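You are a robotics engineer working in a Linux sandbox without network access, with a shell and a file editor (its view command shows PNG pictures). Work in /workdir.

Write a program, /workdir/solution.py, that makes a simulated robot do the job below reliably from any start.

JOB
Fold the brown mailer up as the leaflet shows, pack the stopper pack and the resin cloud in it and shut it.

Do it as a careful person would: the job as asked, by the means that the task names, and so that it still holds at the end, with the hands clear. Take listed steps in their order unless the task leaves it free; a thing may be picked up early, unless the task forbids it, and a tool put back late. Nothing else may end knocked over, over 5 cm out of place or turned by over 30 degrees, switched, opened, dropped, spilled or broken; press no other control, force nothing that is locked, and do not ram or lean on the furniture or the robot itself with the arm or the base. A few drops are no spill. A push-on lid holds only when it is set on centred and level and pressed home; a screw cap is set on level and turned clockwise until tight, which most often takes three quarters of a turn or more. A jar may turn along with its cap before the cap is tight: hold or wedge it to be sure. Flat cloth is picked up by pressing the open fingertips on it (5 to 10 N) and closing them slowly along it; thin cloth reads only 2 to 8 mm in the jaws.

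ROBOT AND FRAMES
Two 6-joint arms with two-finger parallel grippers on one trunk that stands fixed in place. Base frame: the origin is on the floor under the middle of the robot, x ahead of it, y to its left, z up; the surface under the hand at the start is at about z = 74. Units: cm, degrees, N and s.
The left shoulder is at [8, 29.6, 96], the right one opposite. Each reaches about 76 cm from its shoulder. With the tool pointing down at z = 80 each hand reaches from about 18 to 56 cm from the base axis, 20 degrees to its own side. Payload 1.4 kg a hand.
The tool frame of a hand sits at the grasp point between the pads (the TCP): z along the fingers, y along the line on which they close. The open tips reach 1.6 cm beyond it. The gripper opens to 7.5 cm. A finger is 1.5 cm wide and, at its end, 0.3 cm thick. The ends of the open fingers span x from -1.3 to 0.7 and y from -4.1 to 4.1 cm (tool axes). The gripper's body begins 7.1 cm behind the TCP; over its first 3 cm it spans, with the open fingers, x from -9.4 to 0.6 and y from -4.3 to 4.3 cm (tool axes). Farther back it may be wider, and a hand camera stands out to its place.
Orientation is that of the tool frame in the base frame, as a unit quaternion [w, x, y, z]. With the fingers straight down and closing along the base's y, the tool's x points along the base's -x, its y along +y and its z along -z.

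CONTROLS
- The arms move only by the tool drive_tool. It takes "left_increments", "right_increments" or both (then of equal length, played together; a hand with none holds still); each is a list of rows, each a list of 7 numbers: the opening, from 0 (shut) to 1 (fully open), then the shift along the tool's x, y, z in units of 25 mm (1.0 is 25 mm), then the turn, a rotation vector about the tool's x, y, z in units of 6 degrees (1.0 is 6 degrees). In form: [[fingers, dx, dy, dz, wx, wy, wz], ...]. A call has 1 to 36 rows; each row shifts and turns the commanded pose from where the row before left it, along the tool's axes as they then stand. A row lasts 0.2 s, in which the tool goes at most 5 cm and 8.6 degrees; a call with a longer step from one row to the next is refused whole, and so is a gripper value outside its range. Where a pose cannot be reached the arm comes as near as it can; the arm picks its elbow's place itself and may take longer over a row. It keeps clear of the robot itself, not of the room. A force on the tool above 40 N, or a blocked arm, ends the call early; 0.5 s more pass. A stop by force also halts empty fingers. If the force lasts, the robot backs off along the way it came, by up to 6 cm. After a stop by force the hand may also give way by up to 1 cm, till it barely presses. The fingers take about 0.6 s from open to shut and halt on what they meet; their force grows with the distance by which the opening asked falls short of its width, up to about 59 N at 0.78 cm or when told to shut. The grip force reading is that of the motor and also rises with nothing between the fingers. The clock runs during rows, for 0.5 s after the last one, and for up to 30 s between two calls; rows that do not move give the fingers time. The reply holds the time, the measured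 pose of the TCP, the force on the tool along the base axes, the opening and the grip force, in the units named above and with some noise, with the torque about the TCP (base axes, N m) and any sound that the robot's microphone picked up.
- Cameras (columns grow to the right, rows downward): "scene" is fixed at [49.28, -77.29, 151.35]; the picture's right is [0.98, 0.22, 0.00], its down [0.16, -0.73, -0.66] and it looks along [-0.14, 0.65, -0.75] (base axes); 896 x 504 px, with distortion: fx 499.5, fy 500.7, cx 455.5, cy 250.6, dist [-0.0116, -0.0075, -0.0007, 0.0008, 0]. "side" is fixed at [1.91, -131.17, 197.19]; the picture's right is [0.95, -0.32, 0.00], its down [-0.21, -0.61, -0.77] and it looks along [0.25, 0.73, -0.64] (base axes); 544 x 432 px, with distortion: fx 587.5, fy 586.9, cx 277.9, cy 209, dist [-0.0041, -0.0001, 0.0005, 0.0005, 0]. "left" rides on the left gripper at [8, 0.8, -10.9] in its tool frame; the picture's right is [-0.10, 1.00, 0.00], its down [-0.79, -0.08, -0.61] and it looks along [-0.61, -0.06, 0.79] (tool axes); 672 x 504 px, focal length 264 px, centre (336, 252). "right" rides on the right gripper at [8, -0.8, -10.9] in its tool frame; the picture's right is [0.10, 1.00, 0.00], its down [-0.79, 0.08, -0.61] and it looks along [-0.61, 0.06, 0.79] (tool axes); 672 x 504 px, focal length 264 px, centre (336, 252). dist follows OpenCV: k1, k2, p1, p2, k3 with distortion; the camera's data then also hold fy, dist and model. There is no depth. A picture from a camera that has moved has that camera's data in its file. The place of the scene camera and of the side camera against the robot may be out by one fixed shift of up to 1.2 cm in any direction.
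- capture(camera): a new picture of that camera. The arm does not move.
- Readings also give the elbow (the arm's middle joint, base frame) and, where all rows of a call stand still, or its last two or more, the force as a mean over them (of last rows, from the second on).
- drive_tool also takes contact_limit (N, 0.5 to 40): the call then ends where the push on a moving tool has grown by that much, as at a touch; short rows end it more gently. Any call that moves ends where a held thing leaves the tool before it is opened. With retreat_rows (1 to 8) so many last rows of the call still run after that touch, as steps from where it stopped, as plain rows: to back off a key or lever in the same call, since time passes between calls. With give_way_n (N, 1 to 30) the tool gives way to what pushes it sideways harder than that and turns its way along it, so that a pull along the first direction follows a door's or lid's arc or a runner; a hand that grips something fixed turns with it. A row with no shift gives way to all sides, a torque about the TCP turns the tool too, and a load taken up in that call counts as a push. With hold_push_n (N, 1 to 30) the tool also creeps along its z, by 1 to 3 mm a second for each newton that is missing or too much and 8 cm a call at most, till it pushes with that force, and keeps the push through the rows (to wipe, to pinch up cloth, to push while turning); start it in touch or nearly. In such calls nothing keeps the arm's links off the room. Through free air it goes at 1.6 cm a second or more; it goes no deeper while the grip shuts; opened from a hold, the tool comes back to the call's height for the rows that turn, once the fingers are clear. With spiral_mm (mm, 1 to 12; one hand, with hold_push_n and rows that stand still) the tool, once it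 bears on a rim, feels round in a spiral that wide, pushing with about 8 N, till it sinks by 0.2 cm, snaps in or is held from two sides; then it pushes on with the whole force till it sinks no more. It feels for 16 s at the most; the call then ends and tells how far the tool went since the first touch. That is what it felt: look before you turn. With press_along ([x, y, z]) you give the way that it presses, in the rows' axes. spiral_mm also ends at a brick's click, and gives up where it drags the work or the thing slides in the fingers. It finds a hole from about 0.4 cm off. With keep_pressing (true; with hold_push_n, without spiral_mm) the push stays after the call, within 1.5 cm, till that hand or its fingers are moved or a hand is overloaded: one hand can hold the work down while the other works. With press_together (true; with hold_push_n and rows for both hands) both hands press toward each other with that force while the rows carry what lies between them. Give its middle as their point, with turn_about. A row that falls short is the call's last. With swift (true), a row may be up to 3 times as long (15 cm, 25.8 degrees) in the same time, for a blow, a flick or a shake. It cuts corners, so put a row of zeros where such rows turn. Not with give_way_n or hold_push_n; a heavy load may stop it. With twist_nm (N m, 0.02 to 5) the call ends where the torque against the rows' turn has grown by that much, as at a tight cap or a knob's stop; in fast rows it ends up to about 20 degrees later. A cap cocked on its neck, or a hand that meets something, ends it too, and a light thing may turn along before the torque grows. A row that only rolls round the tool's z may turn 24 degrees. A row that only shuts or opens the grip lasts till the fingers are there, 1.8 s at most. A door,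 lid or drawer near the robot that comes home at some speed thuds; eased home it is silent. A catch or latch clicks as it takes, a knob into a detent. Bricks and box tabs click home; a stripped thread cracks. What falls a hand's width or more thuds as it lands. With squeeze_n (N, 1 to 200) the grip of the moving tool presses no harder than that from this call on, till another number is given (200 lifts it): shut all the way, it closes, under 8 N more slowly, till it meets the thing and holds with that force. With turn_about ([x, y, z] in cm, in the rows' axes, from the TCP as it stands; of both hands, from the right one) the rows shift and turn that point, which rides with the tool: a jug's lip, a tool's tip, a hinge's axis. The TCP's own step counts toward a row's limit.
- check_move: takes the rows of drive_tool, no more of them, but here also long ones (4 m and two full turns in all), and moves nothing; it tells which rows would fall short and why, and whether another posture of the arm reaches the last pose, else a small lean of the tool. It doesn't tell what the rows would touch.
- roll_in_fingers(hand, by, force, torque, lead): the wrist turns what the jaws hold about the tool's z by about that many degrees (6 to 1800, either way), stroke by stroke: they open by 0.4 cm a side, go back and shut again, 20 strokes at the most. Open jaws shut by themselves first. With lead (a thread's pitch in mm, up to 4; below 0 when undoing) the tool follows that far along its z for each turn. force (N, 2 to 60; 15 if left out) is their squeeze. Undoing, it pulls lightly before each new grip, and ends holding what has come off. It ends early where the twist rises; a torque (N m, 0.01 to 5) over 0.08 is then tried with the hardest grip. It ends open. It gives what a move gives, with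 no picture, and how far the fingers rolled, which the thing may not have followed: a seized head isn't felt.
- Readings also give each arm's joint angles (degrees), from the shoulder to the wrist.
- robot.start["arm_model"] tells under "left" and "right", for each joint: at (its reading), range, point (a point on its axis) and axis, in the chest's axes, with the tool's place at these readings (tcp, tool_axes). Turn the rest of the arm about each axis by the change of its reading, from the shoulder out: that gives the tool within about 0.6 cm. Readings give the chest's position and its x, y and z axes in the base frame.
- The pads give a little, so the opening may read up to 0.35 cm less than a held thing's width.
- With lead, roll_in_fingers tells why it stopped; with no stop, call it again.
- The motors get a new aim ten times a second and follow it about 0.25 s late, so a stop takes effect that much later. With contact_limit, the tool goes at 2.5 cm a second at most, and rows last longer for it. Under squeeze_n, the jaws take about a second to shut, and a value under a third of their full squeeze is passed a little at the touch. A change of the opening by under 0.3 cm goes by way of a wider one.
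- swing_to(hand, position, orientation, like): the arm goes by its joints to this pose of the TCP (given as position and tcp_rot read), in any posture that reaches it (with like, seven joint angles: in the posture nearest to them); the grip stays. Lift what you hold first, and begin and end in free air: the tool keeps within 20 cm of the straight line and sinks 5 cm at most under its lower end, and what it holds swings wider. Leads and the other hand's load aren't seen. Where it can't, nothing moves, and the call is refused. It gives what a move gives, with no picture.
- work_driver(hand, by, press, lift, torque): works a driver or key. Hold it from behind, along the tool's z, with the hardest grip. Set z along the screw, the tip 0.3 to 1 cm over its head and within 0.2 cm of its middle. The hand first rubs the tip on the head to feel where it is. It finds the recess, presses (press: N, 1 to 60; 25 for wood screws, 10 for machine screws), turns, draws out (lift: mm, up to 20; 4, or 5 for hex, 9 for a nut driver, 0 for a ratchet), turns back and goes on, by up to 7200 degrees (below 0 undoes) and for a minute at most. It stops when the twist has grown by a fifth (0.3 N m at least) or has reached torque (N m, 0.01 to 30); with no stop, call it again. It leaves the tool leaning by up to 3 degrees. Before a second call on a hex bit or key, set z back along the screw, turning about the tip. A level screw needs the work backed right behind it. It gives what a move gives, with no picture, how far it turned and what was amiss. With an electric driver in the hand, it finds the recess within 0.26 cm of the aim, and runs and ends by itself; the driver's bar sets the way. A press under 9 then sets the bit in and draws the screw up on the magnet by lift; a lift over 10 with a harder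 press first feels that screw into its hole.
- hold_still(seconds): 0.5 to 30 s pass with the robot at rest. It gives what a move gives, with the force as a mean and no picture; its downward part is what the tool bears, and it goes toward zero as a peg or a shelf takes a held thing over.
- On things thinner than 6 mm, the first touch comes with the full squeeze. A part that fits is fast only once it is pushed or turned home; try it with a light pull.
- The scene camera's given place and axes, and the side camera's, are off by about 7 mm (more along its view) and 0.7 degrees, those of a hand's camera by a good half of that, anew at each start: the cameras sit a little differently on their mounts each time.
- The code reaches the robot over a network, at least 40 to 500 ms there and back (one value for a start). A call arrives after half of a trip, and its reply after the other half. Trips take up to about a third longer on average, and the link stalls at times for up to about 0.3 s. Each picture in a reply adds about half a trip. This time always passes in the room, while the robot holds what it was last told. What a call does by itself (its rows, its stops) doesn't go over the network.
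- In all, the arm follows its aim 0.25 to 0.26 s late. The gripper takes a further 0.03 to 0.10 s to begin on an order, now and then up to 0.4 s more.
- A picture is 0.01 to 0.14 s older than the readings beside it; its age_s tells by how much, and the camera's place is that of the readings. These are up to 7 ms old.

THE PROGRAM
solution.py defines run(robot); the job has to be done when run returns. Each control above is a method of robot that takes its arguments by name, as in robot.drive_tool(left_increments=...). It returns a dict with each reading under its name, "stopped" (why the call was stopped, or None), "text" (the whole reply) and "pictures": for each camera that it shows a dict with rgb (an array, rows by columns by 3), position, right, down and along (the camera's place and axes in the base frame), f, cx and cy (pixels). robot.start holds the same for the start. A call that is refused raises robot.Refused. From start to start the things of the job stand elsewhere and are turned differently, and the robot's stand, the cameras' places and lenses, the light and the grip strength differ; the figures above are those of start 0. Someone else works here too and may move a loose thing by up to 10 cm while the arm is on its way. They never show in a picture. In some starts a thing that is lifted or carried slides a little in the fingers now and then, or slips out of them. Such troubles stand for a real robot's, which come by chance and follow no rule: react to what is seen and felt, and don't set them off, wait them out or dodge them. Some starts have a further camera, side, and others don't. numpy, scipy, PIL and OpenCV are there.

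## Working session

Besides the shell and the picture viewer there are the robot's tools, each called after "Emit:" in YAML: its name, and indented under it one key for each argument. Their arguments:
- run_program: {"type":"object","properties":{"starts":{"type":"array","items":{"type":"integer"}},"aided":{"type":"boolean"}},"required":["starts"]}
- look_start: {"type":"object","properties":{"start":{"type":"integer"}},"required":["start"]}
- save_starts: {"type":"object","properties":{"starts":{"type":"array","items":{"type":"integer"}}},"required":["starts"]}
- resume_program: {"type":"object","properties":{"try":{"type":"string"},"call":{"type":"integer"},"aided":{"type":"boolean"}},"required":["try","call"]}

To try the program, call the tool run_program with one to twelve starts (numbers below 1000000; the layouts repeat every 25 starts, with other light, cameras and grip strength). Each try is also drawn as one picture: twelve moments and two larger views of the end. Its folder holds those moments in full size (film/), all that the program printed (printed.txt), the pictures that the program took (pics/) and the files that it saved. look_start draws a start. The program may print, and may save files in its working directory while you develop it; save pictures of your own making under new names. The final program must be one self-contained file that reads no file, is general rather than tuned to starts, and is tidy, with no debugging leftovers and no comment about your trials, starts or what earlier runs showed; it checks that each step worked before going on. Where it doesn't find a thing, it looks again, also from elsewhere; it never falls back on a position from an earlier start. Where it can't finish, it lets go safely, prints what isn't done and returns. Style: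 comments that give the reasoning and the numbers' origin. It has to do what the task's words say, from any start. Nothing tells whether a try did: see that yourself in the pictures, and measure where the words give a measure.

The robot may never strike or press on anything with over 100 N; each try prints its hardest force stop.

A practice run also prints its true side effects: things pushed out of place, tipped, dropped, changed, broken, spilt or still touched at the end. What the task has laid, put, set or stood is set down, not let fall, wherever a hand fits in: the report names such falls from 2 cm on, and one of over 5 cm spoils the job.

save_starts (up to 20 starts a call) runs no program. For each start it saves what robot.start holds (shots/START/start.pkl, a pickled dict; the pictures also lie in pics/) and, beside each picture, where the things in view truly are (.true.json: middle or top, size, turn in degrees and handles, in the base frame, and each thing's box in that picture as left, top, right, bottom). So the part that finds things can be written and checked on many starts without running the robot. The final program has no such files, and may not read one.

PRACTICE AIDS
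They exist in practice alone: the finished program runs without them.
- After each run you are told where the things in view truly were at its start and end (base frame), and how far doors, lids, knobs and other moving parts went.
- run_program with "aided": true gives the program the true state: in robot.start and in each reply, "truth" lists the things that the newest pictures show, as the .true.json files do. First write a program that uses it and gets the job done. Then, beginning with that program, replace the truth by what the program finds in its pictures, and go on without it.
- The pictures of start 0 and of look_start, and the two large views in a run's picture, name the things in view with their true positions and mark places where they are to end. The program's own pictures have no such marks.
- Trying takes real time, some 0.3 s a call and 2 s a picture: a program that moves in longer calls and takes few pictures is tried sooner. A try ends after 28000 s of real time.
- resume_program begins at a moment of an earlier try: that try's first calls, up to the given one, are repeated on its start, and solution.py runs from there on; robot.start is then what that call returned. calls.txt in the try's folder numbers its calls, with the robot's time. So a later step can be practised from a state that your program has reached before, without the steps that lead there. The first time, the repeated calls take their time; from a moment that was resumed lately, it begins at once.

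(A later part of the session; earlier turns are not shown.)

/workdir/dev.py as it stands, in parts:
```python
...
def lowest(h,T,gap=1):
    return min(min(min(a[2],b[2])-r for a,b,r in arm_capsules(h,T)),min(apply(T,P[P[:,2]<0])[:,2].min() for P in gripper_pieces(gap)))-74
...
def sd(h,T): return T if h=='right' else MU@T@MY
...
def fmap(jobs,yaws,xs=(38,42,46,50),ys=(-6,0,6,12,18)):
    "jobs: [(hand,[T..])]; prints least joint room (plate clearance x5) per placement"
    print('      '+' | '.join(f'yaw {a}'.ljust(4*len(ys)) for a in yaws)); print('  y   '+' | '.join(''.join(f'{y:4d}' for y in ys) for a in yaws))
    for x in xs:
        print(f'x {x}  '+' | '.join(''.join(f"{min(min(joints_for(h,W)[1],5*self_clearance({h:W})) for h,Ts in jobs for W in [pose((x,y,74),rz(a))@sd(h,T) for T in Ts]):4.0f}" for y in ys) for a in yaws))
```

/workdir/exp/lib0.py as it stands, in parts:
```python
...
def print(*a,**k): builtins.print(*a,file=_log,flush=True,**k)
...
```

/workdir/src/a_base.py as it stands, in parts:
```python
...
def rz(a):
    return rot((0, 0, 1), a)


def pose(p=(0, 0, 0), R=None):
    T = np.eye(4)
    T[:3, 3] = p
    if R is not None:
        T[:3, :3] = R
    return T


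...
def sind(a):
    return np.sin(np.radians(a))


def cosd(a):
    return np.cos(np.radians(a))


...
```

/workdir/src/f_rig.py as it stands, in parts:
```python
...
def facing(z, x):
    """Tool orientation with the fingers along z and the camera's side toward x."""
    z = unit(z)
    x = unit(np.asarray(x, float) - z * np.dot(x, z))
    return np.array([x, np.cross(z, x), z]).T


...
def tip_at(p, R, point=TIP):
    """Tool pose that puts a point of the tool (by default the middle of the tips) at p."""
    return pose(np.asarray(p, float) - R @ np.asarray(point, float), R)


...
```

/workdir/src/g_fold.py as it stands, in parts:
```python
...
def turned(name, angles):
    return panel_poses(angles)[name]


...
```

```bash
cd /workdir && cat src/g_fold.py exp/dbg.py exp/e1.py mk lg dry
```

```text
SIDE = {"left": -1, "right": 1}
OTHER = {"left": "right", "right": "left"}
LETTER = {"left": "L", "right": "R"}
CORNER = vec(0.5, 0, 1.6)  # the corner of the tips that is lowest when the tool leans over its camera


def turned(name, angles):
    return panel_poses(angles)[name]


class Folder:
    """The folds. Each is laid out for the right hand in the box frame and mirrored for the left."""

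    def __init__(self, rig):
        self.rig, self.est = rig, rig.est

    def put(self, hand, T, force=None, point=TIP):
        """Base-frame pose for a right-handed pose in the box frame, pushing with a force if given."""
        s = SIDE[hand]
        B = self.est.box() @ np.diag((s, 1, 1, 1))
        T = B @ T @ np.diag((1, s, 1, 1))
        return T if force is None else pushing(hand, T, B[:3, :3] @ force, vec(*point) * (1, s, 1))

    def prise(self, hand, wall, u, width, by):
        """Lift the front or back wall off the table."""
        rig, way, a0 = self.rig, PANELS[wall][2][1], self.est.angles()[wall]
        flat = a0 < 7
        R = facing(lean(180, 0 if flat else 35), (1, 0, 0))
        edge = 5.15 + width * cosd(a0)
        gap = FULL_GAP if flat else edge + 0.35 - 4.0
        inner = edge + 0.5 - gap if flat else 4.0
        level = -2.5 if flat else 1.0

        def at(a, gap, z=0.25, press=0, both=False, out=0):
            point = (TIP if flat else CORNER) + (0, way * gap / 2, 0)
            G.pt[hand] = point * (1, SIDE[hand], 1)  # DEBUG
            T = tip_at((u + out + (0 if flat else 0.9), way * inner, z - 0.6 * sind(max(a, 0))), rx(way * a) @ R, point)
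            return self.put(hand, T, (0, 0, -press), TIP if both else point)

        rig.move({hand: (at(level, gap, 6), gap)}, 4, squeeze_n=200)
        rig.look(hand)
        rig.move({hand: at(level, gap, 1.2 + width * sind(a0))})
        rig.look(hand)
        rig.move({hand: [at(level, gap), at(level, gap, press=20, both=flat)]}, 0.3)
        rig.picture(hand); tell()
        rig.move({hand: (at(level, gap - 1.0, press=20, both=flat), gap - 1.0)}, squeeze_n=11)
        rig.picture(hand); tell(rig.reply[hand + "_grip_force"])
        for a in (5, 15, 30, by):
            rig.move({hand: (at(a, gap - 0.6, press=20), 5.4)}, 1, 3)
            rig.picture(hand); tell(rig.reply[hand + "_grip_force"])
        a = max(0.56 * (a0 + by - 10) - a0, 2)
        rig.move({hand: [at(a, gap - 0.6, press=15), (at(a, gap - 0.2, press=15), gap - 0.2), None, None,
                         at(a, gap - 0.2, 0.6), at(a, gap - 0.2, 2, out=3)]}, 0.6, 4)
        self.est.assume(wall, a0 + a, 6); self.est.assume_box(self.est.box(), .4, 2)
        self.est.assume(wall + "_ear" + LETTER[hand], 5 * (way > 0), 5); self.est.assume("lid", -2, 2)
        rig.move({hand: self.put(hand, tip_at((u + 3, 6 * way, 8), facing(lean(170, 15), (1, 0, 0))))}, squeeze_n=200)
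        rig.look(hand, tries=[{wall: b} for b in np.arange(2, a0 + a + 8, 7)]); tell()
        G.pt = {}  # DEBUG

    def press_floor(self, hand, u, v, R, force=22):
        T = tip_at((u, v, 0.2), R, CORNER)
        G.pt[hand] = CORNER  # DEBUG
        self.rig.move({hand: [(self.put(hand, pose(8 * UP) @ T), 0), self.put(hand, pose(1.2 * UP) @ T)]}, 4)
        self.rig.move({hand: [self.put(hand, T), self.put(hand, T, -force * UP, CORNER)]}, 0.4)

    def back_wall(self, hand):
        rig, holder, ear = self.rig, OTHER[hand], "back_ear" + LETTER[hand]

        def at(a, out=0):
            bent = np.interp(a, (30, 60, 90, 138), (20, 8, 0, -6))
            T = tip_at((10.9 + out, 8.8 + 0.4 * out, 0.15), facing((-cosd(33), -sind(33), 0), (0, -1, 0)))
            return self.put(hand, turned("back_earR", {"back": a, "back_earR": bent}) @ T)

        a0 = self.est.angles()["back"]
        rig.move({hand: [(pose(3 * UP) @ at(a0, 5), 4.5), at(a0, 4)]})
        rig.look(hand); tell()
        rig.move({hand: at(a0)}, 0.7)
        rig.picture(hand); tell()
        rig.move({hand: (None, 0)}, squeeze_n=200)
        rig.picture(hand); tell()
        for a in (60, 95, 120, 132, 139):
            rig.move({hand: [at(b) for b in np.linspace(a0, a, 5)]}, 1, 5); a0 = a
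            rig.picture("scene"); tell()
        rig.robot.hold_still(seconds=18)
        rig.move({hand: [at(b) for b in np.linspace(135, 80, 6)]}, 1)
        rig.move({hand: [(None, 3), at(80, 5)]}, 1.5)
        rig.picture("scene"); tell()

    def front_wall(self, hand):
        rig, holder = self.rig, OTHER[hand]
        R = rx(30) @ facing(lean(180, 25), (1, 0, 0))

        def at(a, depth=1.6, force=0, off=0):
            b = max(a, 50)
            normal = vec(0, sind(a), cosd(a))
            p = vec(2, -5.15, 0.15) + 6.25 * vec(0, -cosd(a), sind(a)) - 0.15 * normal
            depth = min(depth, (p[2] - 0.85) / sind(b))
            p -= depth * vec(0, -cosd(b), sind(b)) + 0.3 * vec(0, sind(b), cosd(b)) + (0, off, 0)
            return self.put(hand, tip_at(p, R), force * normal)

        rig.move({holder: self.put(holder, tip_at((13, -2, 8), facing(lean(180, 35), (1, 0, 0))))}, 4)
        self.press_floor(holder, 5, 0.8, facing(lean(180, 43), (1, 0, 0)), 23)
        a0 = self.est.angles()["front"]
        rig.move({hand: (pose(5 * UP) @ at(a0, 0, off=1), 0)}, 4)
        self.est.assume_box(self.est.box(), .4, 2); rig.look(hand); tell()
        rig.move({hand: at(a0, 0, off=1)})
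        rig.move({hand: [at(a0, off=0.8), at(a0)]}, 0.4)
        for a in (50, 90, 130, 150):
            rig.move({hand: [at(b, force=3) for b in np.linspace(a0, a, 5)]}, 0.6); a0 = a
            rig.picture("scene"); tell()
        rig.robot.hold_still(seconds=18)
        rig.move({hand: [at(b) for b in np.linspace(130, 65, 5)] + [pose(4 * UP) @ at(65)]}, 1)
        rig.move({holder: self.put(holder, tip_at((7, 0, 4), facing(lean(180, 43), (1, 0, 0))))})
        self.est.assume_box(self.est.box(), .4, 2); self.est.assume("front", 82, 5); rig.look(hand); rig.look(holder); rig.look("scene"); tell()
# ---- development only
import builtins, pickle, time, copy, os
np.set_printoptions(precision=2,suppress=True,linewidth=200)
class G: dry=False; strict=True; n=0; T={}; seen=set(); log=None; verbose=True; rig=None; pt={}
def log(*a):
    if G.log is None: G.log=open('log.txt','w')
    builtins.print(*a,file=G.log,flush=True)
NAMES={'front wall':'front','back wall':'back','lid':'lid','tuck flap':'tuck'}
for _s,_S in (('left','L'),('right','R')):
    for _a,_b in (('front ear','front_ear'),('back ear','back_ear'),('lid wing','wing'),('outer wall','outer'),('wall top','top'),('inner wall','inner')): NAMES[_s+' '+_a]=_b+_S
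def _upd(r):
    G.seen=set()
    for t in r.get('truth',[]):
        n=t['name'].replace('brown mailer ',''); n=NAMES.get(n,n); G.T[n]=t; G.seen.add(n)
class Spy:
    def __init__(s,robot): s._r=robot; s.start=robot.start; s.Refused=robot.Refused; _upd(robot.start)
    def __getattr__(s,name):
        def f(**k):
            r=getattr(s._r,name)(**k); G.n+=1; _upd(r)
            if name=='capture': cv2.imwrite(f"p{G.n:03d}_{k['camera']}.jpg",r['pictures'][k['camera']]['rgb'][:,:,::-1])
            return r
        return f
def true_box():
    m=G.T['brown mailer']; return pose([*m['centre'][:2],74],rz(m['yaw']))
def tell(label='',force=0):
    if G.dry and G.verbose and not force: return
    if 'brown mailer' not in G.T: return log('   ',label)
    m=G.T['brown mailer']
    log('    TRUE',label,m['centre'],m['yaw'],m.get('tilt'),' '.join(f"{n}{'=' if n in G.seen else '?'}{t['now']:.0f}" for n,t in sorted(G.T.items()) if 'now' in t and abs(t['now'])>2.9))
def trace_fit(est,name,view,now,y,m,e):
    cam=nudged(now,y); ang={n:a+d for (n,a),d in zip(est.angles().items(),y[6:])}
    im=np.ascontiguousarray(view.pic.rgb[:,:,::-1])
    for uv in view.visible_edges(cam,ang)[2]: cv2.circle(im,tuple((uv*16).astype(int).tolist()),10,(0,255,0),-1,cv2.LINE_AA,4)
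    cv2.imwrite(f'f{G.n:03d}_{name}.jpg',im)
    if G.verbose or m<.7*e: log(G.n,'fit',name,int(m),int(e),y[:6],' '.join(f'{n}={a:.0f}' for n,a in sorted(ang.items()) if abs(a)>.9))
def trace_plan(rig,rows):
    for h,r in rows.items():
        q,m=min((joints_for(h,T) for T,_ in r),key=lambda a:a[1])
        if m<0: log('!! unreachable',G.n+1,h,round(m,1),q.round())
    n=len(r); c=min(self_clearance({h:rows[h][i][0] if h in rows else rig.command[h] for h in HANDS}) for i in sorted({*range(0,n,3),n-1}))
    if c<1.5: log('!! close',G.n+1,round(c,1))
def trace_move(rig,rows):
    B=rig.est.box()
    with open('moves.pkl','ab') as f: pickle.dump((G.n,dict(rig.command),{k:v for k,v in rig.reply.items() if k not in('pictures','truth')}),f)
    if G.verbose:
        for h in rows:
            pt=G.pt.get(h,TIP); a=apply(inv(B)@rig.where(h),pt)
            log(G.n,h[0],a,'e',a-apply(inv(B)@rig.aim(h),pt),'F',np.round(rig.force(h)@B[:3,:3]).astype(int),'g',rig.reply[h+'_finger_gap'])
        if G.dry: tell(' '.join(f'{k}={v:.0f}' for k,v in G.touch.items()),1)
    for l in rig.reply['text'].split('\n'):
        if not l.startswith(('clock','left_','right_','chest','left joints','right joints','stops so','hardest press')): log(G.n,'  >>',l[:250])
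    if G.strict and (rig.reply['stopped'] or 'out of reach' in rig.reply['text']): raise SystemExit
def checkpoint(obj,name):
    """save state so that resume_program can go on from this call"""
    rig=getattr(obj,'rig',obj); r=rig.robot; rig.robot=None
    d=dict(rig.__dict__); d['est']=dict(rig.est.__dict__); d.pop('reply'); rig.robot=r
    o={k:v for k,v in obj.__dict__.items() if k not in('rig','est')} if obj is not rig else {}
    pickle.dump((d,o,G.n,G.T),open(f'ck_{name}.pkl','wb')); log('CHECKPOINT',name,'call',G.n,'clock',rig.reply['clock'])
def restore(obj,blob):
    if blob is None: return getattr(obj,'rig',obj).look('scene')
    rig=getattr(obj,'rig',obj); d,o,G.n,T=pickle.loads(blob); d.pop('robot'); rig.est.__dict__.update(d.pop('est')); rig.__dict__.update(d); obj.__dict__.update(o); G.T={**T,**G.T}
DOWN=np.diag([-1.,1,-1])
PARK={'left':pose([24,27,97],ry(-10)@DOWN),'right':pose([24,-30,97],ry(-10)@DOWN)}
def quick_calib(rig,n=5):
    """aided: calibrate on the flat blank"""
    v=G.verbose; G.verbose=False
    rig.est.assume_box(true_box(),1,2); rig.move(PARK,4,8); rig.look('scene'); rig.look('side')
    B=rig.est.box()
    for h in HANDS:
        s=-1 if h=='left' else 1
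        for p,t,y,r in (((6,0,14),25,0,0),((10,-6,8),10,15,70),((4,6,8),35,-20,-60),((14,0,8),15,-10,-30),((0,0,7),40,10,30))[:n]:
            p=apply(B,(s*p[0],p[1],p[2])); d=p-ARM_BASE[h]
            rig.move({h:tip_at(p,rz(atan2d(d[1],d[0]))@ry(-t)@rx(s*y)@rz(s*r)@DOWN)},4,8); rig.look(h)
        rig.move({h:PARK[h]},4,8)
    G.verbose=v; log('box',rig.est.x[rig.est.at['box']],[len(s) for s in rig.shifts.values()]); tell()
def run(robot):
    rig=Rig(Spy(robot)); j=Folder(rig); restore(j,BLOB)
    rig.move({'right':[pose(3*UP)@rig.where('right'),j.put('right',tip_at((17,-9,10),facing(lean(150,33),(1,0,0))))],'left':[None,j.put('left',tip_at((17,-8,10),facing(lean(150,20),(1,0,0))))]})
    j.est.assume('back',80,5); j.est.assume_box(j.est.box(),.5,2); rig.look('left'); rig.look('right'); tell()
    for k in range(3):
        a=j.est.angles()['front']
        if a<10: j.prise('left','front',3.0,6.25,35)
    checkpoint(j,'p')
    if j.est.angles()['front']>8: j.front_wall('right'); checkpoint(j,'f')
#!/bin/bash
# mk exp.py [checkpoint.pkl]
cd /workdir; cat src/*.py exp/dbg.py > solution.py
if [ -n "$2" ]; then python3 -c "print('BLOB='+repr(open('$2','rb').read()))" >> solution.py; else echo BLOB=None >> solution.py; fi
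cat $1 >> solution.py; python3 -m py_compile solution.py
#!/bin/bash
# compact log of the last run
sed -e 's/\[ */[/g; s/  */ /g; s/_ear/E/g; s/\(fit [a-z]* [0-9]* [0-9]*\) \[[^]]*\]/\1/' ${1:-$(./last)}/log.txt | tr '\n' '~' | sed 's/~ TRUE/ |/g' | tr '~' '\n' | cut -c1-230
#!/usr/bin/env python3
# kinematic dry run of solution.py: prints reach / clearance warnings only
import os,sys,pickle,numpy as np
os.chdir('/workdir/v'); ns={}; exec(compile(open('/workdir/solution.py').read(),'solution.py','exec'),ns); globals().update(ns)
class Fake:
    Refused=RuntimeError
    def __init__(s):
        d=pickle.loads(BLOB)[0]; s.T=dict(d['command']); s.g=dict(d['gap']); s.t=0; s.start=s.reply()
    def reply(s):
        r={'stopped':None,'text':'clock','clock':s.t}
        for h in HANDS:
            x,y,z,w=Rotation.from_matrix(s.T[h][:3,:3]).as_quat()
            r.update({h+'_position':s.T[h][:3,3].copy(),h+'_tcp_rot':[w,x,y,z],h+'_force':[0,0,0],h+'_wrist_torque':[0,0,0],h+'_finger_gap':s.g[h],h+'_grip_force':0})
        return r
    def drive_tool(s,**k):
        for h in HANDS:
            for row in k.get(h+'_increments',[]):
                row=np.array(row); s.g[h]=row[0]*7.5; s.T[h]=s.T[h]@pose(row[1:4]*2.5,from_rotvec(row[4:]*6))
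        s.t+=.5+.2*max(len(k.get(h+'_increments',[])) for h in HANDS)
        return s.reply()
    def swing_to(s,hand,position,orientation):
        s.T[hand]=tool_pose({hand+'_position':position,hand+'_tcp_rot':orientation},hand); return s.reply()
Rig.look=lambda *a,**k:True; Rig.picture=lambda *a,**k:None
ns['log']=lambda *a: print(*a) if (str(a[0]).startswith('!!') or len(sys.argv)>1) else None
G.dry=True
f=Fake(); run(f); print('dry ok',round(f.t),'s',G.n,'calls')
```

```bash
cd /workdir && cat sim show dev.py; ls runs start0/pics
```

```text
#!/usr/bin/env python3
# my own rough physics model with the robot's API: ./sim [k=v ...]; runs solution.py; frames -> v/frames.pkl
import os,sys,pickle,numpy as np,mujoco,time
os.chdir('/workdir/v'); ns={}; exec(compile(open('/workdir/solution.py').read(),'solution.py','exec'),ns); globals().update(ns)
O=dict(x=44,y=0,yaw=-90,seed=0,err=0.0,v=1,mu=1.0,k=1.0,cc=.45,load='',save='',ang='',lim=178)
for a in sys.argv[1:]:
    k,v=a.split('=',1); O[k]=v if isinstance(O.get(k),str) else float(v)
rng=np.random.default_rng(int(O['seed']))
f=lambda a:' '.join(f'{x:.6g}' for x in np.ravel(a)); m_=lambda a:f(np.array(a)/100)
assets=[]
def mesh(name,P,extra=''):
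    assets.append(f'<mesh name="{name}" vertex="{m_(P)}"/>'); return f'<geom name="{name}" type="mesh" mesh="{name}" {extra}/>'
LEN=dict(front=17.2,back=17.2,lid=15.4,tuck=14.4,front_ear=5.8,back_ear=5.8,wing=9.3,outer=10.3,top=9.6,inner=9.5)
def panel(n):
    par,at,out,ol,_=PANELS[n]; ol=ol.copy()
    if 'ear' in n: ol[:2,1]*=5.55/5.32
    P=np.array([(*p,z) for p in ol for z in (0,BOARD)]); s=f'<body name="{n}">'
    if par is None: s+='<freejoint name="box"/>'
    else:
        k=.0128*LEN[n.rstrip('LR')]*O['k']
        s+=f'<joint name="{n}" pos="{m_(at)}" axis="{out[1]} {-out[0]} 0" stiffness="{k}" damping="{k*.04}" frictionloss="{k*.04}" solreffriction=".004 1" solimpfriction=".999 .9999 .001" armature="1e-5" range="-60 {O["lim"]}" solreflimit=".004 1"/>'
    s+=mesh(n,P,f'density="160" friction="{O["cc"]}"')
    return s+''.join(panel(c) for c in PANELS if PANELS[c][0]==n)+'</body>'
KP=JOINT_STIFFNESS; FR=[.5,1,.9,.2,.12,.08]
def arm(h):
    pos=[ARM_BASE[h],(2,0,0),(0,0,26.4),(24.5,0,6),(7.4,0,0),(0,0,0)]; ax=['0 0 1','0 1 0','0 1 0','0 1 0','0 0 1','1 0 0']; s=''; H=h[0].upper()
    for i in range(6): s+=f'<body pos="{m_(pos[i])}" gravcomp="1"><inertial pos="0 0 0" mass=".5" diaginertia="1e-3 1e-3 1e-3"/><joint name="{h}{i}" axis="{ax[i]}" stiffness="{KP[i]}" damping="{KP[i]*.1}" frictionloss="{FR[i]}" solreffriction=".004 1" solimpfriction=".999 .9999 .001" armature=".005"/>'+{2:f'<geom name="{H}arm" type="capsule" fromto="0 0 .055 .245 0 .06" size=".038" contype="2" conaffinity="1"/>',3:f'<geom name="{H}w4" type="capsule" fromto="0 0 0 .074 0 .06" size=".038" contype="2" conaffinity="1"/><geom name="{H}w5" type="capsule" fromto=".074 0 .03 .074 0 .07" size=".036" contype="2" conaffinity="1"/>'}.get(i,'')
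    c='contype="2" conaffinity="1" density="500"'
    s+=f'<body name="{h}" gravcomp="1" pos="{m_(-TOOL_AT_ZERO@WRIST_IN_TOOL)}" xyaxes="{f(TOOL_AT_ZERO.T[:2])}">'
    G_=gripper_pieces(0); s+=mesh(H+'palm',block((-9.4,.6),(-4.3,4.3),(-10,-7.1)),c)+mesh(H+'motor',G_[1],c)+mesh(H+'cam',block((6.8,10),(-2.2,2.2),(-13.4,-10.2)),c)+mesh(H+'rod',block((-1.5,7),(-.8,.8),(-12.6,-11)),c)
    for k,sg in enumerate((-1,1)):
        s+=f'<body gravcomp="1"><joint name="{h}f{k}" type="slide" axis="0 {sg} 0" damping="60" armature=".5" range="0 .0375" solreflimit=".004 1"/>'+''.join(mesh(f'{H}f{"-+"[k]}{j}',G_[2+4*k+j],c+f' priority="1" friction="{O["mu"]}" solref=".006 1"') for j in range(4))+'</body>'
    return s+'</body>'*7
ITEMS={'pack':(4,2.25,1),'cloud':(4.1,2.4,.9)}
body=panel('floor')+arm('left')+arm('right')+''.join(f'<body name="{n}" pos="{m_((40,-40+80*i,74+s[2]))}"><freejoint name="{n}"/>'+mesh(n,block(*[(-a,a) for a in s]),'mass=".04" friction=".4"')+'</body>' for i,(n,s) in enumerate(ITEMS.items()))
xml=f'''<mujoco><option timestep=".002" integrator="implicitfast" cone="elliptic" impratio="30" noslip_iterations="5"/><default><geom solref=".004 1" solimp=".99 .999 .0005"/></default><asset>{"".join(assets)}</asset>
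<worldbody><geom name="table" type="plane" size="2 2 1" pos="0 0 .74" friction=".4" priority="0"/>{body}</worldbody>
<equality>{"".join(f'<joint joint1="{h}f0" joint2="{h}f1" solref=".004 1"/>' for h in HANDS)}</equality>
<actuator>{"".join(f'<position name="{h}" joint="{h}f0" kp="30000" forcerange="-118 118"/>' for h in HANDS)}</actuator></mujoco>'''
M=mujoco.MjModel.from_xml_string(xml); M.opt.noslip_iterations=int(O.get('ns',0)); M.opt.impratio=O.get('ir',100); M.dof_armature[:3]=O.get('arm',.1); M.dof_armature[3:6]=O.get('arm',.1)*.01; M.geom_solref[:,0]=O.get('sr',.006); D=mujoco.MjData(M)
adr=lambda n:M.joint(n).qposadr[0]
CA=np.array([adr(n) for n in CREASES]); QA={h:np.array([adr(f'{h}{i}') for i in range(6)]) for h in HANDS}
def bodyT(n): b=D.body(n); return pose(b.xpos*100,b.xmat.reshape(3,3))
class Fake:
    Refused=RuntimeError
    def __init__(s):
        s.T=dict(PARK); s.g={h:7.5 for h in HANDS}; s.go=dict(s.g); s.rest=np.zeros(len(CA)); s.lock=np.zeros(len(CA),bool); s.off={h:np.zeros(6) for h in HANDS}
        D.qpos[:7]=(O['x']/100,O['y']/100,.74,cosd(O['yaw']/2),0,0,sind(O['yaw']/2)); s.frames=[]; s.touch={}; s.peak=np.zeros(len(CA)); s.sq={h:59 for h in HANDS}
        for h in HANDS: D.qpos[QA[h]]=np.radians(joints_for(h,s.T[h])[0]); D.qpos[[adr(h+'f0'),adr(h+'f1')]]=.0375
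        for a in filter(None,O['ang'].split(',')):
            n,v=a.split(':')
            for i,c in enumerate(CREASES):
                if n in (c,c.rstrip('LR')): s.rest[i]=float(v); D.qpos[CA[i]]=np.radians(float(v))
        ns['BLOB']=None
        if O['load']: d,D.qpos[:],ns['BLOB']=pickle.load(open(f'st_{O["load"]}.pkl','rb')); s.__dict__.update(d)
        s.frames=[]; s.q={h:np.radians(joints_for(h,s.T[h])[0]) for h in HANDS}; s.text=[]
        s.go_row({},.2); s.start=s.reply()
    def wrench(s,h):
        F=np.zeros(3); b=np.zeros(6); H=h[0].upper(); tot={}
        for i in range(D.ncon):
            c=D.contact[i]; n1,n2=M.geom(c.geom1).name,M.geom(c.geom2).name
            if H in (n1[0],n2[0]):
                mujoco.mj_contactForce(M,D,i,b); F+=b[:3]@c.frame.reshape(3,3)*(1 if n2[0]==H else -1)
                k=n1+':'+n2 if n1[0]==H else n2+':'+n1
                tot[k]=tot.get(k,0)+b[0]
        for k,x in tot.items():
            if x>.05: s.touch[k]=max(s.touch.get(k,0),x)
        return F
    def go_row(s,new,dur):
        q0=dict(s.q)
        for h,T in new.items():
            s.off[h]=s.off[h]*.98+np.linalg.norm(T[:3,3]-s.T[h][:3,3])**.5*.15*rng.normal(size=6)*O['err']*vec(1,1,.7,2,2,2)
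            s.T[h]=T; s.q[h]=np.radians(np.clip(joints_for(h,nudged(T,s.off[h]))[0],JOINT_LOW-2,JOINT_HIGH+2))
        n=int(dur/.02+.5)
        for k in range(n):
            for h in HANDS:
                M.qpos_spring[QA[h]]=q0[h]+(s.q[h]-q0[h])*(k+1)/n
                s.go[h]+=np.clip(s.g[h]-s.go[h],-.25,.25); D.actuator(h).ctrl=(s.go[h] if s.go[h]>.01 else -.6)/200; M.actuator(h).forcerange[0]=-2*s.sq[h]
            a=np.degrees(D.qpos[CA]); r=s.rest
            up=a>r+10; r[:]=np.where(up,np.maximum(r,.55*(a-10)),r); r+=np.where(up,np.maximum(.65*(a-10)-r,0),0)*.02/8
            r[:]=np.minimum(r,a+O.get('rev',14)); r[s.lock]=90; M.qpos_spring[CA]=np.radians(r)
            for S,sg in (('L',-1),('R',1)):
                i=[CREASES.index(c+S) for c in ('outer','top','inner')]
                if not s.lock[i[0]] and a[i].sum()>262 and abs(a[i[0]]-90)<6: s.lock[i]=True; M.jnt_stiffness[[M.joint(CREASES[j]).id for j in i]]*=8; s.text.append('sound: click')
            mujoco.mj_step(M,D,10)
            if k%3==0:
                for h in HANDS:
                    if np.linalg.norm(s.wrench(h))>42: s.text.append('OVERLOAD '+h)
        s.frames.append((G.n+1,D.geom_xpos.copy()*100,D.geom_xmat.copy()))
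    def reply(s):
        r={'stopped':None,'text':'\n'.join(['clock']+sorted(set(s.text))),'clock':round(D.time,1)}; s.text=[]
        for h in HANDS:
            T=nudged(bodyT(h),-s.off[h]); x,y,z,w=Rotation.from_matrix(T[:3,:3]).as_quat()
            r.update({h+'_position':T[:3,3],h+'_tcp_rot':[w,x,y,z],h+'_force':s.wrench(h),h+'_wrist_torque':[0,0,0],h+'_finger_gap':round(D.qpos[adr(h+'f0')]*200,2),h+'_grip_force':round(-D.actuator(h).force[0]/2,1)})
        B=bodyT('floor'); c=apply(B,(0,0,.15))
        r['truth']=[dict(name='brown mailer',centre=c.round(1).tolist(),yaw=round(atan2d(B[1,0],B[0,0])),tilt=round(np.degrees(np.arccos(min(B[2,2],1)))))]+[dict(name=n,now=a) for n,a in zip(CREASES,np.degrees(D.qpos[CA]))]
        r['truth']+=[dict(name=k,centre=bodyT(n)[:3,3],yaw=atan2d(*bodyT(n)[1::-1,0])) for k,n in (('stopper pack','pack'),('resin cloud','cloud'))]
        G.touch=s.touch; return r
    def drive_tool(s,**k):
        hs=[h for h in HANDS if h+'_increments' in k]; s.touch={}
        for h in hs: s.sq[h]=min(k.get('squeeze_n',s.sq[h]),59)
        for rows in zip(*[k[h+'_increments'] for h in hs]):
            new={}; dur=.2
            for h,row in zip(hs,np.array(rows)):
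                if not row[1:].round(6).any(): dur=max(dur,abs(s.go[h]-row[0]*7.5)/12)
                s.g[h]=row[0]*7.5; new[h]=s.T[h]@pose(row[1:4]*2.5,from_rotvec(row[4:]*6))
                assert np.linalg.norm(row[1:4])<=2 and np.linalg.norm(row[4:])*6<=8.6
            s.go_row(new,dur)
        s.go_row({},.6); return s.reply()
    def hold_still(s,seconds): s.touch={}; s.go_row({},seconds); return s.reply()
    def swing_to(s,hand,position,orientation):
        s.go_row({hand:tool_pose({hand+'_position':position,hand+'_tcp_rot':orientation},hand)},2); s.go_row({},.5); return s.reply()
def look(rig,camera,**k):
    B=bodyT('floor'); rig.est.assume_box(B,.05,.2)
    for n,a in zip(CREASES,np.degrees(D.qpos[CA])): rig.est.assume(n,a+rng.normal()*O['err']*8,1)
    return True
Rig.look=look; Rig.picture=lambda *a,**k:None
ns['log']=print; G.dry=True; G.verbose=O['v']>0; G.O=O
_ck=checkpoint
def ck(obj,name):
    if O['err']==0:
        _ck(obj,name); pickle.dump(({k:v for k,v in R.__dict__.items() if k!='frames'},D.qpos.copy(),open(f'ck_{name}.pkl','rb').read()),open(f'st_{name}.pkl','wb'))
ns['checkpoint']=ck
R=Fake()
for i in np.nonzero(R.lock)[0]: M.jnt_stiffness[M.joint(CREASES[i]).id]=1
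t=time.time()
try: run(R)
finally:
    geo=[(i,M.geom(i).name,M.mesh_vert[M.mesh_vertadr[k]:][:M.mesh_vertnum[k]]*100) for i,k in enumerate(M.geom_dataid) if k>=0]
    pickle.dump((geo,R.frames,O),open('frames.pkl','wb')); print('sim',round(D.time),'s in',round(time.time()-t))
#!/usr/bin/env python3
# show az,el[,scale,u,v,z] call[.share] ... : frames of the local model
import sys,pickle,numpy as np,cv2
from scipy.spatial import ConvexHull
geo,fr,O=pickle.load(open('/workdir/v/frames.pkl','rb'))
ims=[];W,H=330,260
hull={i:ConvexHull(V).simplices for i,_,V in geo}
c,s=np.cos(np.radians(O['yaw'])),np.sin(np.radians(O['yaw'])); RB=np.array([[c,-s,0],[s,c,0],[0,0,1]])
for a in sys.argv[1:]:
    if ',' in a:
        p=list(map(float,a.split(','))); az,el,k,*ctr=p+[0,0,8,0,0,8][len(p):]; az,el=np.radians([az,el])
        d=np.array([np.cos(el)*np.cos(az),np.cos(el)*np.sin(az),-np.sin(el)]); r=np.array([np.sin(az),-np.cos(az),0]); C=np.array([r,np.cross(d,r),d]); continue
    n=int(float(a)); F=[x for x in fr if x[0]==n]; _,xp,xm=F[int((float(a)-n)*len(F)) if '.' in a else -1]
    im=np.full((H,W,3),235,np.uint8); Z=np.full((H,W),1e9); ID=np.zeros((H,W),np.uint8); yy,xx=np.mgrid[:H,:W]
    for i,name,V in geo:
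        P=(((V@xm[i].reshape(3,3).T+xp[i])-(O['x'],O['y'],74))@RB-ctr)@C.T*k+(W/2,H/2,0)
        col=np.array({'L':(200,120,90),'R':(90,170,90)}.get(name[0],(170,60,130) if name in('pack','cloud') else (70,130,230) if 'ear' in name or 'wing' in name else (120,170,210)))
        for t in hull[i]:
            T=P[t]; nn=np.cross(T[1]-T[0],T[2]-T[0]); nn/=np.linalg.norm(nn)+1e-12
            if abs(nn[2])<.03: continue
            m=np.zeros((H,W),np.uint8); cv2.fillConvexPoly(m,(T[:,:2]*16).astype(np.int32),1,8,4); m=m>0
            z=np.clip(T[0,2]-(nn[0]*(xx[m]-T[0,0])+nn[1]*(yy[m]-T[0,1]))/nn[2],T[:,2].min(),T[:,2].max()); b=z<Z[m]; m[m]=b; Z[m]=z[b]; ID[m]=i+1
            im[m]=col*(.5+.5*abs(nn@(.3,.5,.81)))
    im[(ID!=np.roll(ID,1,0))|(ID!=np.roll(ID,1,1))]//=2
    cv2.putText(im,a,(4,14),0,.45,(0,0,0)); im[:,0]=im[0]=0; ims.append(im)
n=min(len(ims),3); ims+=[ims[0]*0]*(-len(ims)%n)
cv2.imwrite('/workdir/v/a.png',np.vstack([np.hstack(ims[i:i+n]) for i in range(0,len(ims),n)]))
import glob,pickle,sys,json,time
for f in sorted(glob.glob('/workdir/src/*.py')): exec(compile(open(f).read(),f,'exec'))
np.set_printoptions(precision=2,suppress=True,linewidth=200)
def load(f): return pickle.load(open(f,'rb'))
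def draw(view,cam,angles,label='',scale=1):
    im=(255*(view.pic.rgb[:,:,::-1]/255)**.8).astype(np.uint8)
    im=cv2.resize(im,None,fx=scale,fy=scale,interpolation=cv2.INTER_CUBIC)
    for uv in view.visible_edges(cam,angles)[2]: cv2.circle(im,tuple((((uv+.5)*scale-.5)*16).astype(int).tolist()),14,(0,255,0),-1,cv2.LINE_AA,4)
    cv2.putText(im,label,(5,18),0,.55,(0,255,255)); return im
def grid(ims,cols,w=None,f='v/a.jpg'):
    if w: ims=[cv2.resize(i,(w,i.shape[0]*w//i.shape[1]),interpolation=cv2.INTER_AREA) for i in ims]
    h=max(i.shape[0] for i in ims); ims=[np.pad(i,((0,h-i.shape[0]),(0,0),(0,0))) for i in ims]
    ims+= [ims[0]*0]*(-len(ims)%cols)
    cv2.imwrite(f,np.vstack([np.hstack(ims[i:i+cols]) for i in range(0,len(ims),cols)]))
def moves(run):
    out=[]
    with open(run+'/moves.pkl','rb') as f:
        while True:
            try: out.append(pickle.load(f))
            except EOFError: return out
def lowest(h,T,gap=1):
    return min(min(min(a[2],b[2])-r for a,b,r in arm_capsules(h,T)),min(apply(T,P[P[:,2]<0])[:,2].min() for P in gripper_pieces(gap)))-74
def chk(h,T,gap=1):
    q,m=joints_for(h,T); return f"{m:4.0f}/{self_clearance({h:T}):3.0f}/{lowest(h,T,gap):4.1f}"
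MU=np.diag([-1.,1,1,1]); MY=np.diag([1.,-1,1,1])
def sd(h,T): return T if h=='right' else MU@T@MY
PL=[(40,0,-90),(44,0,-90),(48,0,-90),(44,7,-90),(46,14,-90),(44,16,-75),(42,20,-65),(44,0,-80),(44,0,-100)]
def table(label,Ts,gap=1,places=None):
    "Ts: right-hand poses in box frame; prints room/plate clearance per placement for both hands"
    s=''
    for h in HANDS:
        s+=' '+h[0]+':'
        lo=99
        for x,y,a in places or PL:
            B=pose((x,y,74),rz(a)); W=[B@sd(h,T) for T in Ts]
            s+=f" {min(joints_for(h,T)[1] for T in W):3.0f}/{min(9,min(self_clearance({h:T}) for T in W)):<2.0f}"; lo=min(lo,min(lowest(h,T,gap) for T in W))
    print(f'{label:14s}',s,f'low {lo:.1f}')
def fmap(jobs,yaws,xs=(38,42,46,50),ys=(-6,0,6,12,18)):
    "jobs: [(hand,[T..])]; prints least joint room (plate clearance x5) per placement"
    print('      '+' | '.join(f'yaw {a}'.ljust(4*len(ys)) for a in yaws)); print('  y   '+' | '.join(''.join(f'{y:4d}' for y in ys) for a in yaws))
    for x in xs:
        print(f'x {x}  '+' | '.join(''.join(f"{min(min(joints_for(h,W)[1],5*self_clearance({h:W})) for h,Ts in jobs for W in [pose((x,y,74),rz(a))@sd(h,T) for T in Ts]):4.0f}" for y in ys) for a in yaws))
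runs:
003_start0
004_start0
005_start0
006_start0
007_start0
008_start0
009_start0
010_start0
011_start4
012_start4
013_start4
014_start4
015_start4
016_start4
017_start4
018_start4
019_start18
020_start18
021_start4
022_start4
023_start4
024_start4
025_start4
026_start4
027_start4
028_start4
029_start4

start0/pics:
000_left.json
000_left.png
000_right.json
000_right.png
000_scene.json
000_scene.png
000_side.json
000_side.png
```

View /workdir/start0/pics/000_scene.png

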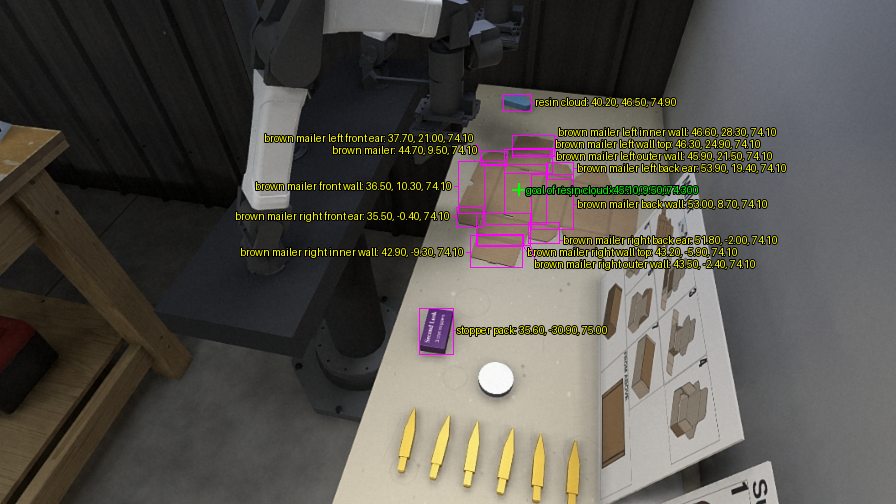

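```bash
cd /workdir && sed -i 's/self.press_floor(holder, 5, 0.8, facing(lean(180, 43), (1, 0, 0)), 23)/self.press_floor(holder, 5, 1.3, facing(lean(185, 43), (1, 0, 0)), 23)/' src/g_fold.py && ./mk exp/e1.py runs/029_start4/ck_b.pkl && sed -i 's/    def swing_to(s,hand,position,orientation):\n        s.T/XX/' dry && grep -q hold_still dry || sed -i 's/    def swing_to/    def hold_still(s,seconds): return s.reply()\n    def swing_to/' dry; ./dry
```

```text
Traceback (most recent call last):
  File "/workdir/./dry", line 27, in <module>
    f=Fake(); run(f); print('dry ok',round(f.t),'s',G.n,'calls')
              ~~~^^^
  File "solution.py", line 939, in run
    rig.move({'right':[pose(3*UP)@rig.where('right'),j.put('right',tip_at((17,-9,10),facing(lean(150,33),(1,0,0))))],'left':[None,j.put('left',tip_at((17,-8,10),facing(lean(150,20),(1,0,0))))]})
    ~~~~~~~~^^^^^^^^^^^^^^^^^^^^^^^^^^^^^^^^^^^^^^^^^^^^^^^^^^^^^^^^^^^^^^^^^^^^^^^^^^^^^^^^^^^^^^^^^^^^^^^^^^^^^^^^^^^^^^^^^^^^^^^^^^^^^^^^^^^^^^^^^^^^^^^^^^^^^^^^^^^^^^^^^^^^^^^^^^^^^^^^^^^^^^
  File "solution.py", line 695, in move
    trace_move(self, rows)  # DEBUG
    ~~~~~~~~~~^^^^^^^^^^^^
  File "solution.py", line 909, in trace_move
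    if G.dry: tell(' '.join(f'{k}={v:.0f}' for k,v in G.touch.items()),1)
                                                      ^^^^^^^
AttributeError: type object 'G' has no attribute 'touch'
```

```bash
cd /workdir && sed -i 's/rig=None; pt={}/rig=None; pt={}; touch={}/' exp/dbg.py && ./mk exp/e1.py runs/029_start4/ck_b.pkl && ./dry
```

```text
dry ok 41 s 128 calls
```

Emit:
resume_program:
  try: "029_start4"
  call: 104
  aided: true

```text
start 4: the program ran to its end; ended at 219 s after 34 calls; force stops 1, the hardest at 40 N; side effects: mailer is still touched; mailer front is still touched; picture: runs/030_start4/film.png
truly, at the start (base frame, cm): brown mailer middle [40.7, -0.4, 74.1], turned -73.0 degrees; stopper pack middle [37.9, -25.5, 75.0], turned -40.0 degrees; brown mailer inside top [41.1, -0.3, 74.3], turned -73.0 degrees; resin cloud middle [49.7, 21.4, 74.9], turned 58.0 degrees; brown mailer left front ear middle [29.7, 7.4, 74.1], turned to -0.0 degrees (shut 90.0, open 0.0); brown mailer left wall top middle [36.1, 14.3, 74.1], turned to -0.0 degrees (shut 90.0, open 0.0); brown mailer left inner wall middle [35.1, 17.6, 74.1], turned to -0.0 degrees (shut 90.0, open 0.0); brown mailer left outer wall middle [37.1, 11.0, 74.1], turned to -0.0 degrees (shut 90.0, open 0.0); brown mailer left back ear middle [45.3, 12.3, 74.1], turned to 0.0 degrees (shut 90.0, open 0.0); brown mailer front wall middle [32.8, -2.9, 74.1], turned to 0.0 degrees (shut 90.0, open 0.0); brown mailer right front ear middle [36.1, -13.1, 74.1], turned to -0.0 degrees (shut 90.0, open 0.0); brown mailer back wall middle [48.7, 2.0, 74.1], turned to -0.0 degrees (shut 90.0, open 0.0); brown mailer left lid wing middle [53.4, 14.0, 74.1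], turned to 0.0 degrees (shut 90.0, open 0.0); brown mailer right outer wall middle [44.3, -11.9, 74.1], turned to -0.0 degrees (shut 90.0, open 0.0); brown mailer right wall top middle [45.3, -15.2, 74.1], turned to -0.0 degrees (shut 90.0, open 0.0); brown mailer lid middle [56.4, 4.5, 74.1], turned to -0.0 degrees (shut 90.0, open 0.0)
truly, at the end (base frame, cm): brown mailer middle [43.4, -0.1, 74.1], turned -62.0 degrees; stopper pack middle [37.9, -25.5, 75.0], turned -40.0 degrees; brown mailer inside top [43.8, 0.1, 74.3], turned -62.0 degrees; brown mailer front wall middle [36.2, -3.9, 74.9], turned to 13.2 degrees (shut 90.0, open 0.0); brown mailer left outer wall middle [37.8, 10.5, 74.2], turned to 0.4 degrees (shut 90.0, open 0.0); brown mailer left back ear middle [43.8, 12.3, 77.0], turned to 2.3 degrees (shut 90.0, open 0.0); brown mailer back wall middle [49.0, 2.9, 77.1], turned to 68.7 degrees (shut 90.0, open 0.0); brown mailer right front ear middle [41.4, -13.3, 74.9], turned to 0.4 degrees (shut 90.0, open 0.0); brown mailer left wall top middle [36.2, 13.6, 74.2], turned to 0.4 degrees (shut 90.0, open 0.0); brown mailer left front ear middle [31.3, 5.6, 74.8], turned to 0.0 degrees (shut 90.0, open 0.0); brown mailer left lid wing middle [46.9, 13.1, 84.7], turned to 0.3 degrees (shut 90.0, open 0.0); brown mailer lid middle [51.6, 4.3, 84.7], turned to 0.3 degrees (shut 90.0, open 0.0); brown mailer left inner wall middle [34.6, 16.6, 74.2], turned to -0.0 degrees (shut 90.0, open 0.0); brown mailer right outer wall middle [49.1, -10.7, 74.2], turned to 0.2 degrees (shut 90.0, open 0.0); brown mailer right back ear middle [54.0, -6.6, 76.9], turned to -1.2 degrees (shut 90.0, open 0.0); brown mailer right wall top middle [50.7, -13.7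, 74.2], turned to -0.1 degrees (shut 90.0, open 0.0)
truly, parts that move: brown mailer left front ear turns from 90 (shut) to 0 (open) degrees: -0 at the start, -0 to -0 on the way, 0 at the end; brown mailer left wall top turns from 90 (shut) to 0 (open) degrees: -0 at the start, -0 to 0.5 on the way, 0.4 at the end; brown mailer left inner wall turns from 90 (shut) to 0 (open) degrees: -0 at the start, -0 to -0 on the way, -0 at the end; brown mailer left outer wall turns from 90 (shut) to 0 (open) degrees: -0 at the start, -0.2 to 0.4 on the way, 0.4 at the end; brown mailer left back ear turns from 90 (shut) to 0 (open) degrees: 0 at the start, -5.6 to 19.6 on the way, 2.3 at the end; brown mailer front wall turns from 90 (shut) to 0 (open) degrees: 0 at the start, 0 to 31.7 on the way, 13.2 at the end; brown mailer right front ear turns from 90 (shut) to 0 (open) degrees: -0 at the start, -0 to 0.4 on the way, 0.4 at the end; brown mailer back wall turns from 90 (shut) to 0 (open) degrees: -0 at the start, -0 to 136 on the way, 68.7 at the end
```

```bash
cd /workdir && ./lg
```

```text
105 r [17.03 -9.07 9.88] e [0.03 -0.07 -0.12] F [-2 -3 -2] g 0.0
105 l [-16.83 -8.3 10.19] e [0.17 -0.3 0.19] F [0 0 -3] g 3.02
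106 fit left 263 276 back=77 lid=1
107 fit right 297 329 back=77 lid=2 | [40.8, -0.3, 74.1] -72.0 0 back?79
108 l [-2.95 -4.62 6.01] e [0.05 -0.22 0.01] F [-5 -2 0] g 7.49
109 fit left 132 139 back=77 lid=2
!! close 110 1.5
110 l [-2.92 -4.7 1.32] e [0.08 -0.3 0.14] F [-3 0 2] g 7.49
111 fit left 89 100 back=77 lid=2
112 l [-3.09 -4.82 -0.01] e [0.28 0.35 1.31] F [1 0 20] g 7.49 | [40.8, -0.3, 74.1] -72.0 0 back=78
114 l [-3.18 -4.97 -0.02] e [0.18 0.21 1.29] F [1 -4 22] g 6.76 | 0.4 [40.7, -0.3, 74.1] -72.0 0 back=77
116 l [-3.19 -4.7 -0.01] e [0.03 0.77 1.41] F [3 -3 20] g 6.6 | 6.7 [40.7, -0.3, 74.1] -72.0 0 back=77 front=7
118 l [-3.2 -4.6 -0.02] e [-0.08 0.04 1.44] F [5 1 21] g 6.53 | 12.5 [40.7, -0.3, 74.1] -72.0 0 back=77 front=18
120 l [-3.13 -4.5 -0.24] e [-0.09 -1. 1.77] F [1 1 19] g 5.43 | 0.1 [40.7, -0.2, 74.1] -72.0 0 back=76 front=10
122 l [-3.12 -4.54 -0.29] e [-0.08 -1.34 2.01] F [1 1 18] g 5.38 | 0.2 [40.7, -0.3, 74.1] -72.0 0 back=69 front=10
124 l [-6.04 -4.79 1.77] e [-0.04 -0.39 -0.08] F [7 3 -3] g 7.31
125 l [-5.92 -2.51 8.01] e [0.08 -0.15 -0.16] F [5 4 -1] g 7.31
126 fit left 187 215 back=77 backEL=1 front=12 frontEL=-1 lid=-9 | [40.7, -0.3, 74.1] -73.0 0 back=69 front=10
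CHECKPOINT p call 126 clock 198.1
127 l [-12.82 -2.12 7.84] e [0.18 -0.12 -0.16] F [4 4 -1] g 7.31
128 l [-4.77 1.2 1.85] e [0.23 -0.1 0.45] F [0 0 3] g 0.0
129 l [-5.31 0.79 -0.6 ] e [2.78 0.14 2.24] F [-6 -2 28] g 0.0
130 r [1.85 -12.64 6.2 ] e [-0.15 -0.12 0.08] F [1 0 3] g 0.0
131 fit right 96 104 back=76 backEL=1 front=12 lid=-9 | [40.7, -0.3, 74.1] -73.0 0 back=69 front=10
132 r [1.96 -12.49 1.01] e [-0.04 0.03 -0.1 ] F [1 -1 4] g 0.0
133 r [2.05 -11.35 0.62] e [0.05 -0.21 -0.04] F [1 -4 3] g 0.0
134 r [2.8 -10.07 2.28] e [0.87 -2.45 -1.76] F [0 -5 -5] g 0.0 | [41.2, -0.4, 74.1] -70.0 0 back=69 front=24
136 r [3.64 -8.7 2.96] e [1.55 -3.83 -2.31] F [6 -15 3] g 0.0 | [42.0, -0.4, 74.1] -66.0 0 back=69 front=32
138 r [4.44 -8.31 1.67] e [2.24 -6.06 -2.39] F [0 3 -2] g 0.0
138 >> stopped in row 8 (left hand): the force on the tool passed its limit at 40 N (the readings are from after the stop); the commanded pose is now the measured one
```

```bash
cd /workdir && cat > t.py <<'E'
from dev import *
def ear(wall,a,sl=33,b0=20):
    w=1 if wall=='back' else -1
    bent=np.interp(a,(30,60,90,138),(b0,8,0,-6))
    T=tip_at((10.9,8.8*w,.15),facing((-cosd(sl),-w*sind(sl),0),(0,-w,0)))
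    return turned(wall+'_earR',{wall:a,wall+'_earR':bent})@T
for wall in('back','front'):
  for a in ([20],[60,90,120],[139]):
    print(wall,a, [round(lowest('left',pose((44,6,74),rz(-70))@sd('left',ear(wall,b))),1) for b in a]); fmap([('left',[ear(wall,b) for b in a])],(-60,-70,-80,-90),xs=(41,45,49),ys=(0,8,16))
E
python3 t.py | grep -v '^  y\|^   '
```

```text
back [20] [np.float64(1.3)]
x 41    25  26  14 |   26  13 -11 |   -7 -19 -27 |  -35 -38 -46
x 45    25  26   6 |   15  -5 -21 |  -24 -32 -45 |  -59 -62 -69
x 49    25  16 -11 |   -9 -22 -39 |  -49 -56 -68 |  -83 -86 -93
back [60, 90, 120] [np.float64(2.6), np.float64(2.3), np.float64(1.9)]
x 41    14  11  14 |   22  20  26 |   30  31   8 |   30  13 -11
x 45    24  20  23 |   31  30  30 |   30  29   7 |    8  -7 -20
x 49    33  30  30 |   32  30  24 |   21  10 -11 |  -16 -24 -35
back [139] [np.float64(1.7)]
x 41    -9 -16  -9 |    1   3  12 |   14  20   3 |   31  12 -19
x 45     4  -1   8 |   11  14  23 |   24  29   8 |   30  13 -14
x 49    13  10  17 |   20  23  27 |   32  29  11 |   29  13 -10
front [20] [np.float64(1.3)]
x 41   -19 -37 -85 |  -20 -58 -64 |  -28 -43 -26 |  -19 -11 -60
x 45   -19 -27 -57 |  -19 -35 -32 |  -17 -19 -17 |   -1  -9 -48
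x 49   -15 -19 -32 |  -10 -17 -15 |   -1  -0 -12 |   10  -8 -40
front [60, 90, 120] [np.float64(2.6), np.float64(2.3), np.float64(1.9)]
x 41    -2  -4  -7 |    6   0   6 |   11  11  -6 |   21   6 -28
x 45     7   4   2 |   15   9  14 |   20  20   0 |   29   7 -23
x 49    19  13  12 |   23  19  23 |   28  29   5 |   27   8 -18
front [139] [np.float64(1.7)]
x 41    29  23  26 |   24  24  24 |   23  25   7 |   20   4  -9
x 45    28  23  25 |   24  24  20 |   24  18  -1 |    8  -7 -23
x 49    28  23  24 |   23  24  14 |   24   8 -12 |  -15 -26 -34
```

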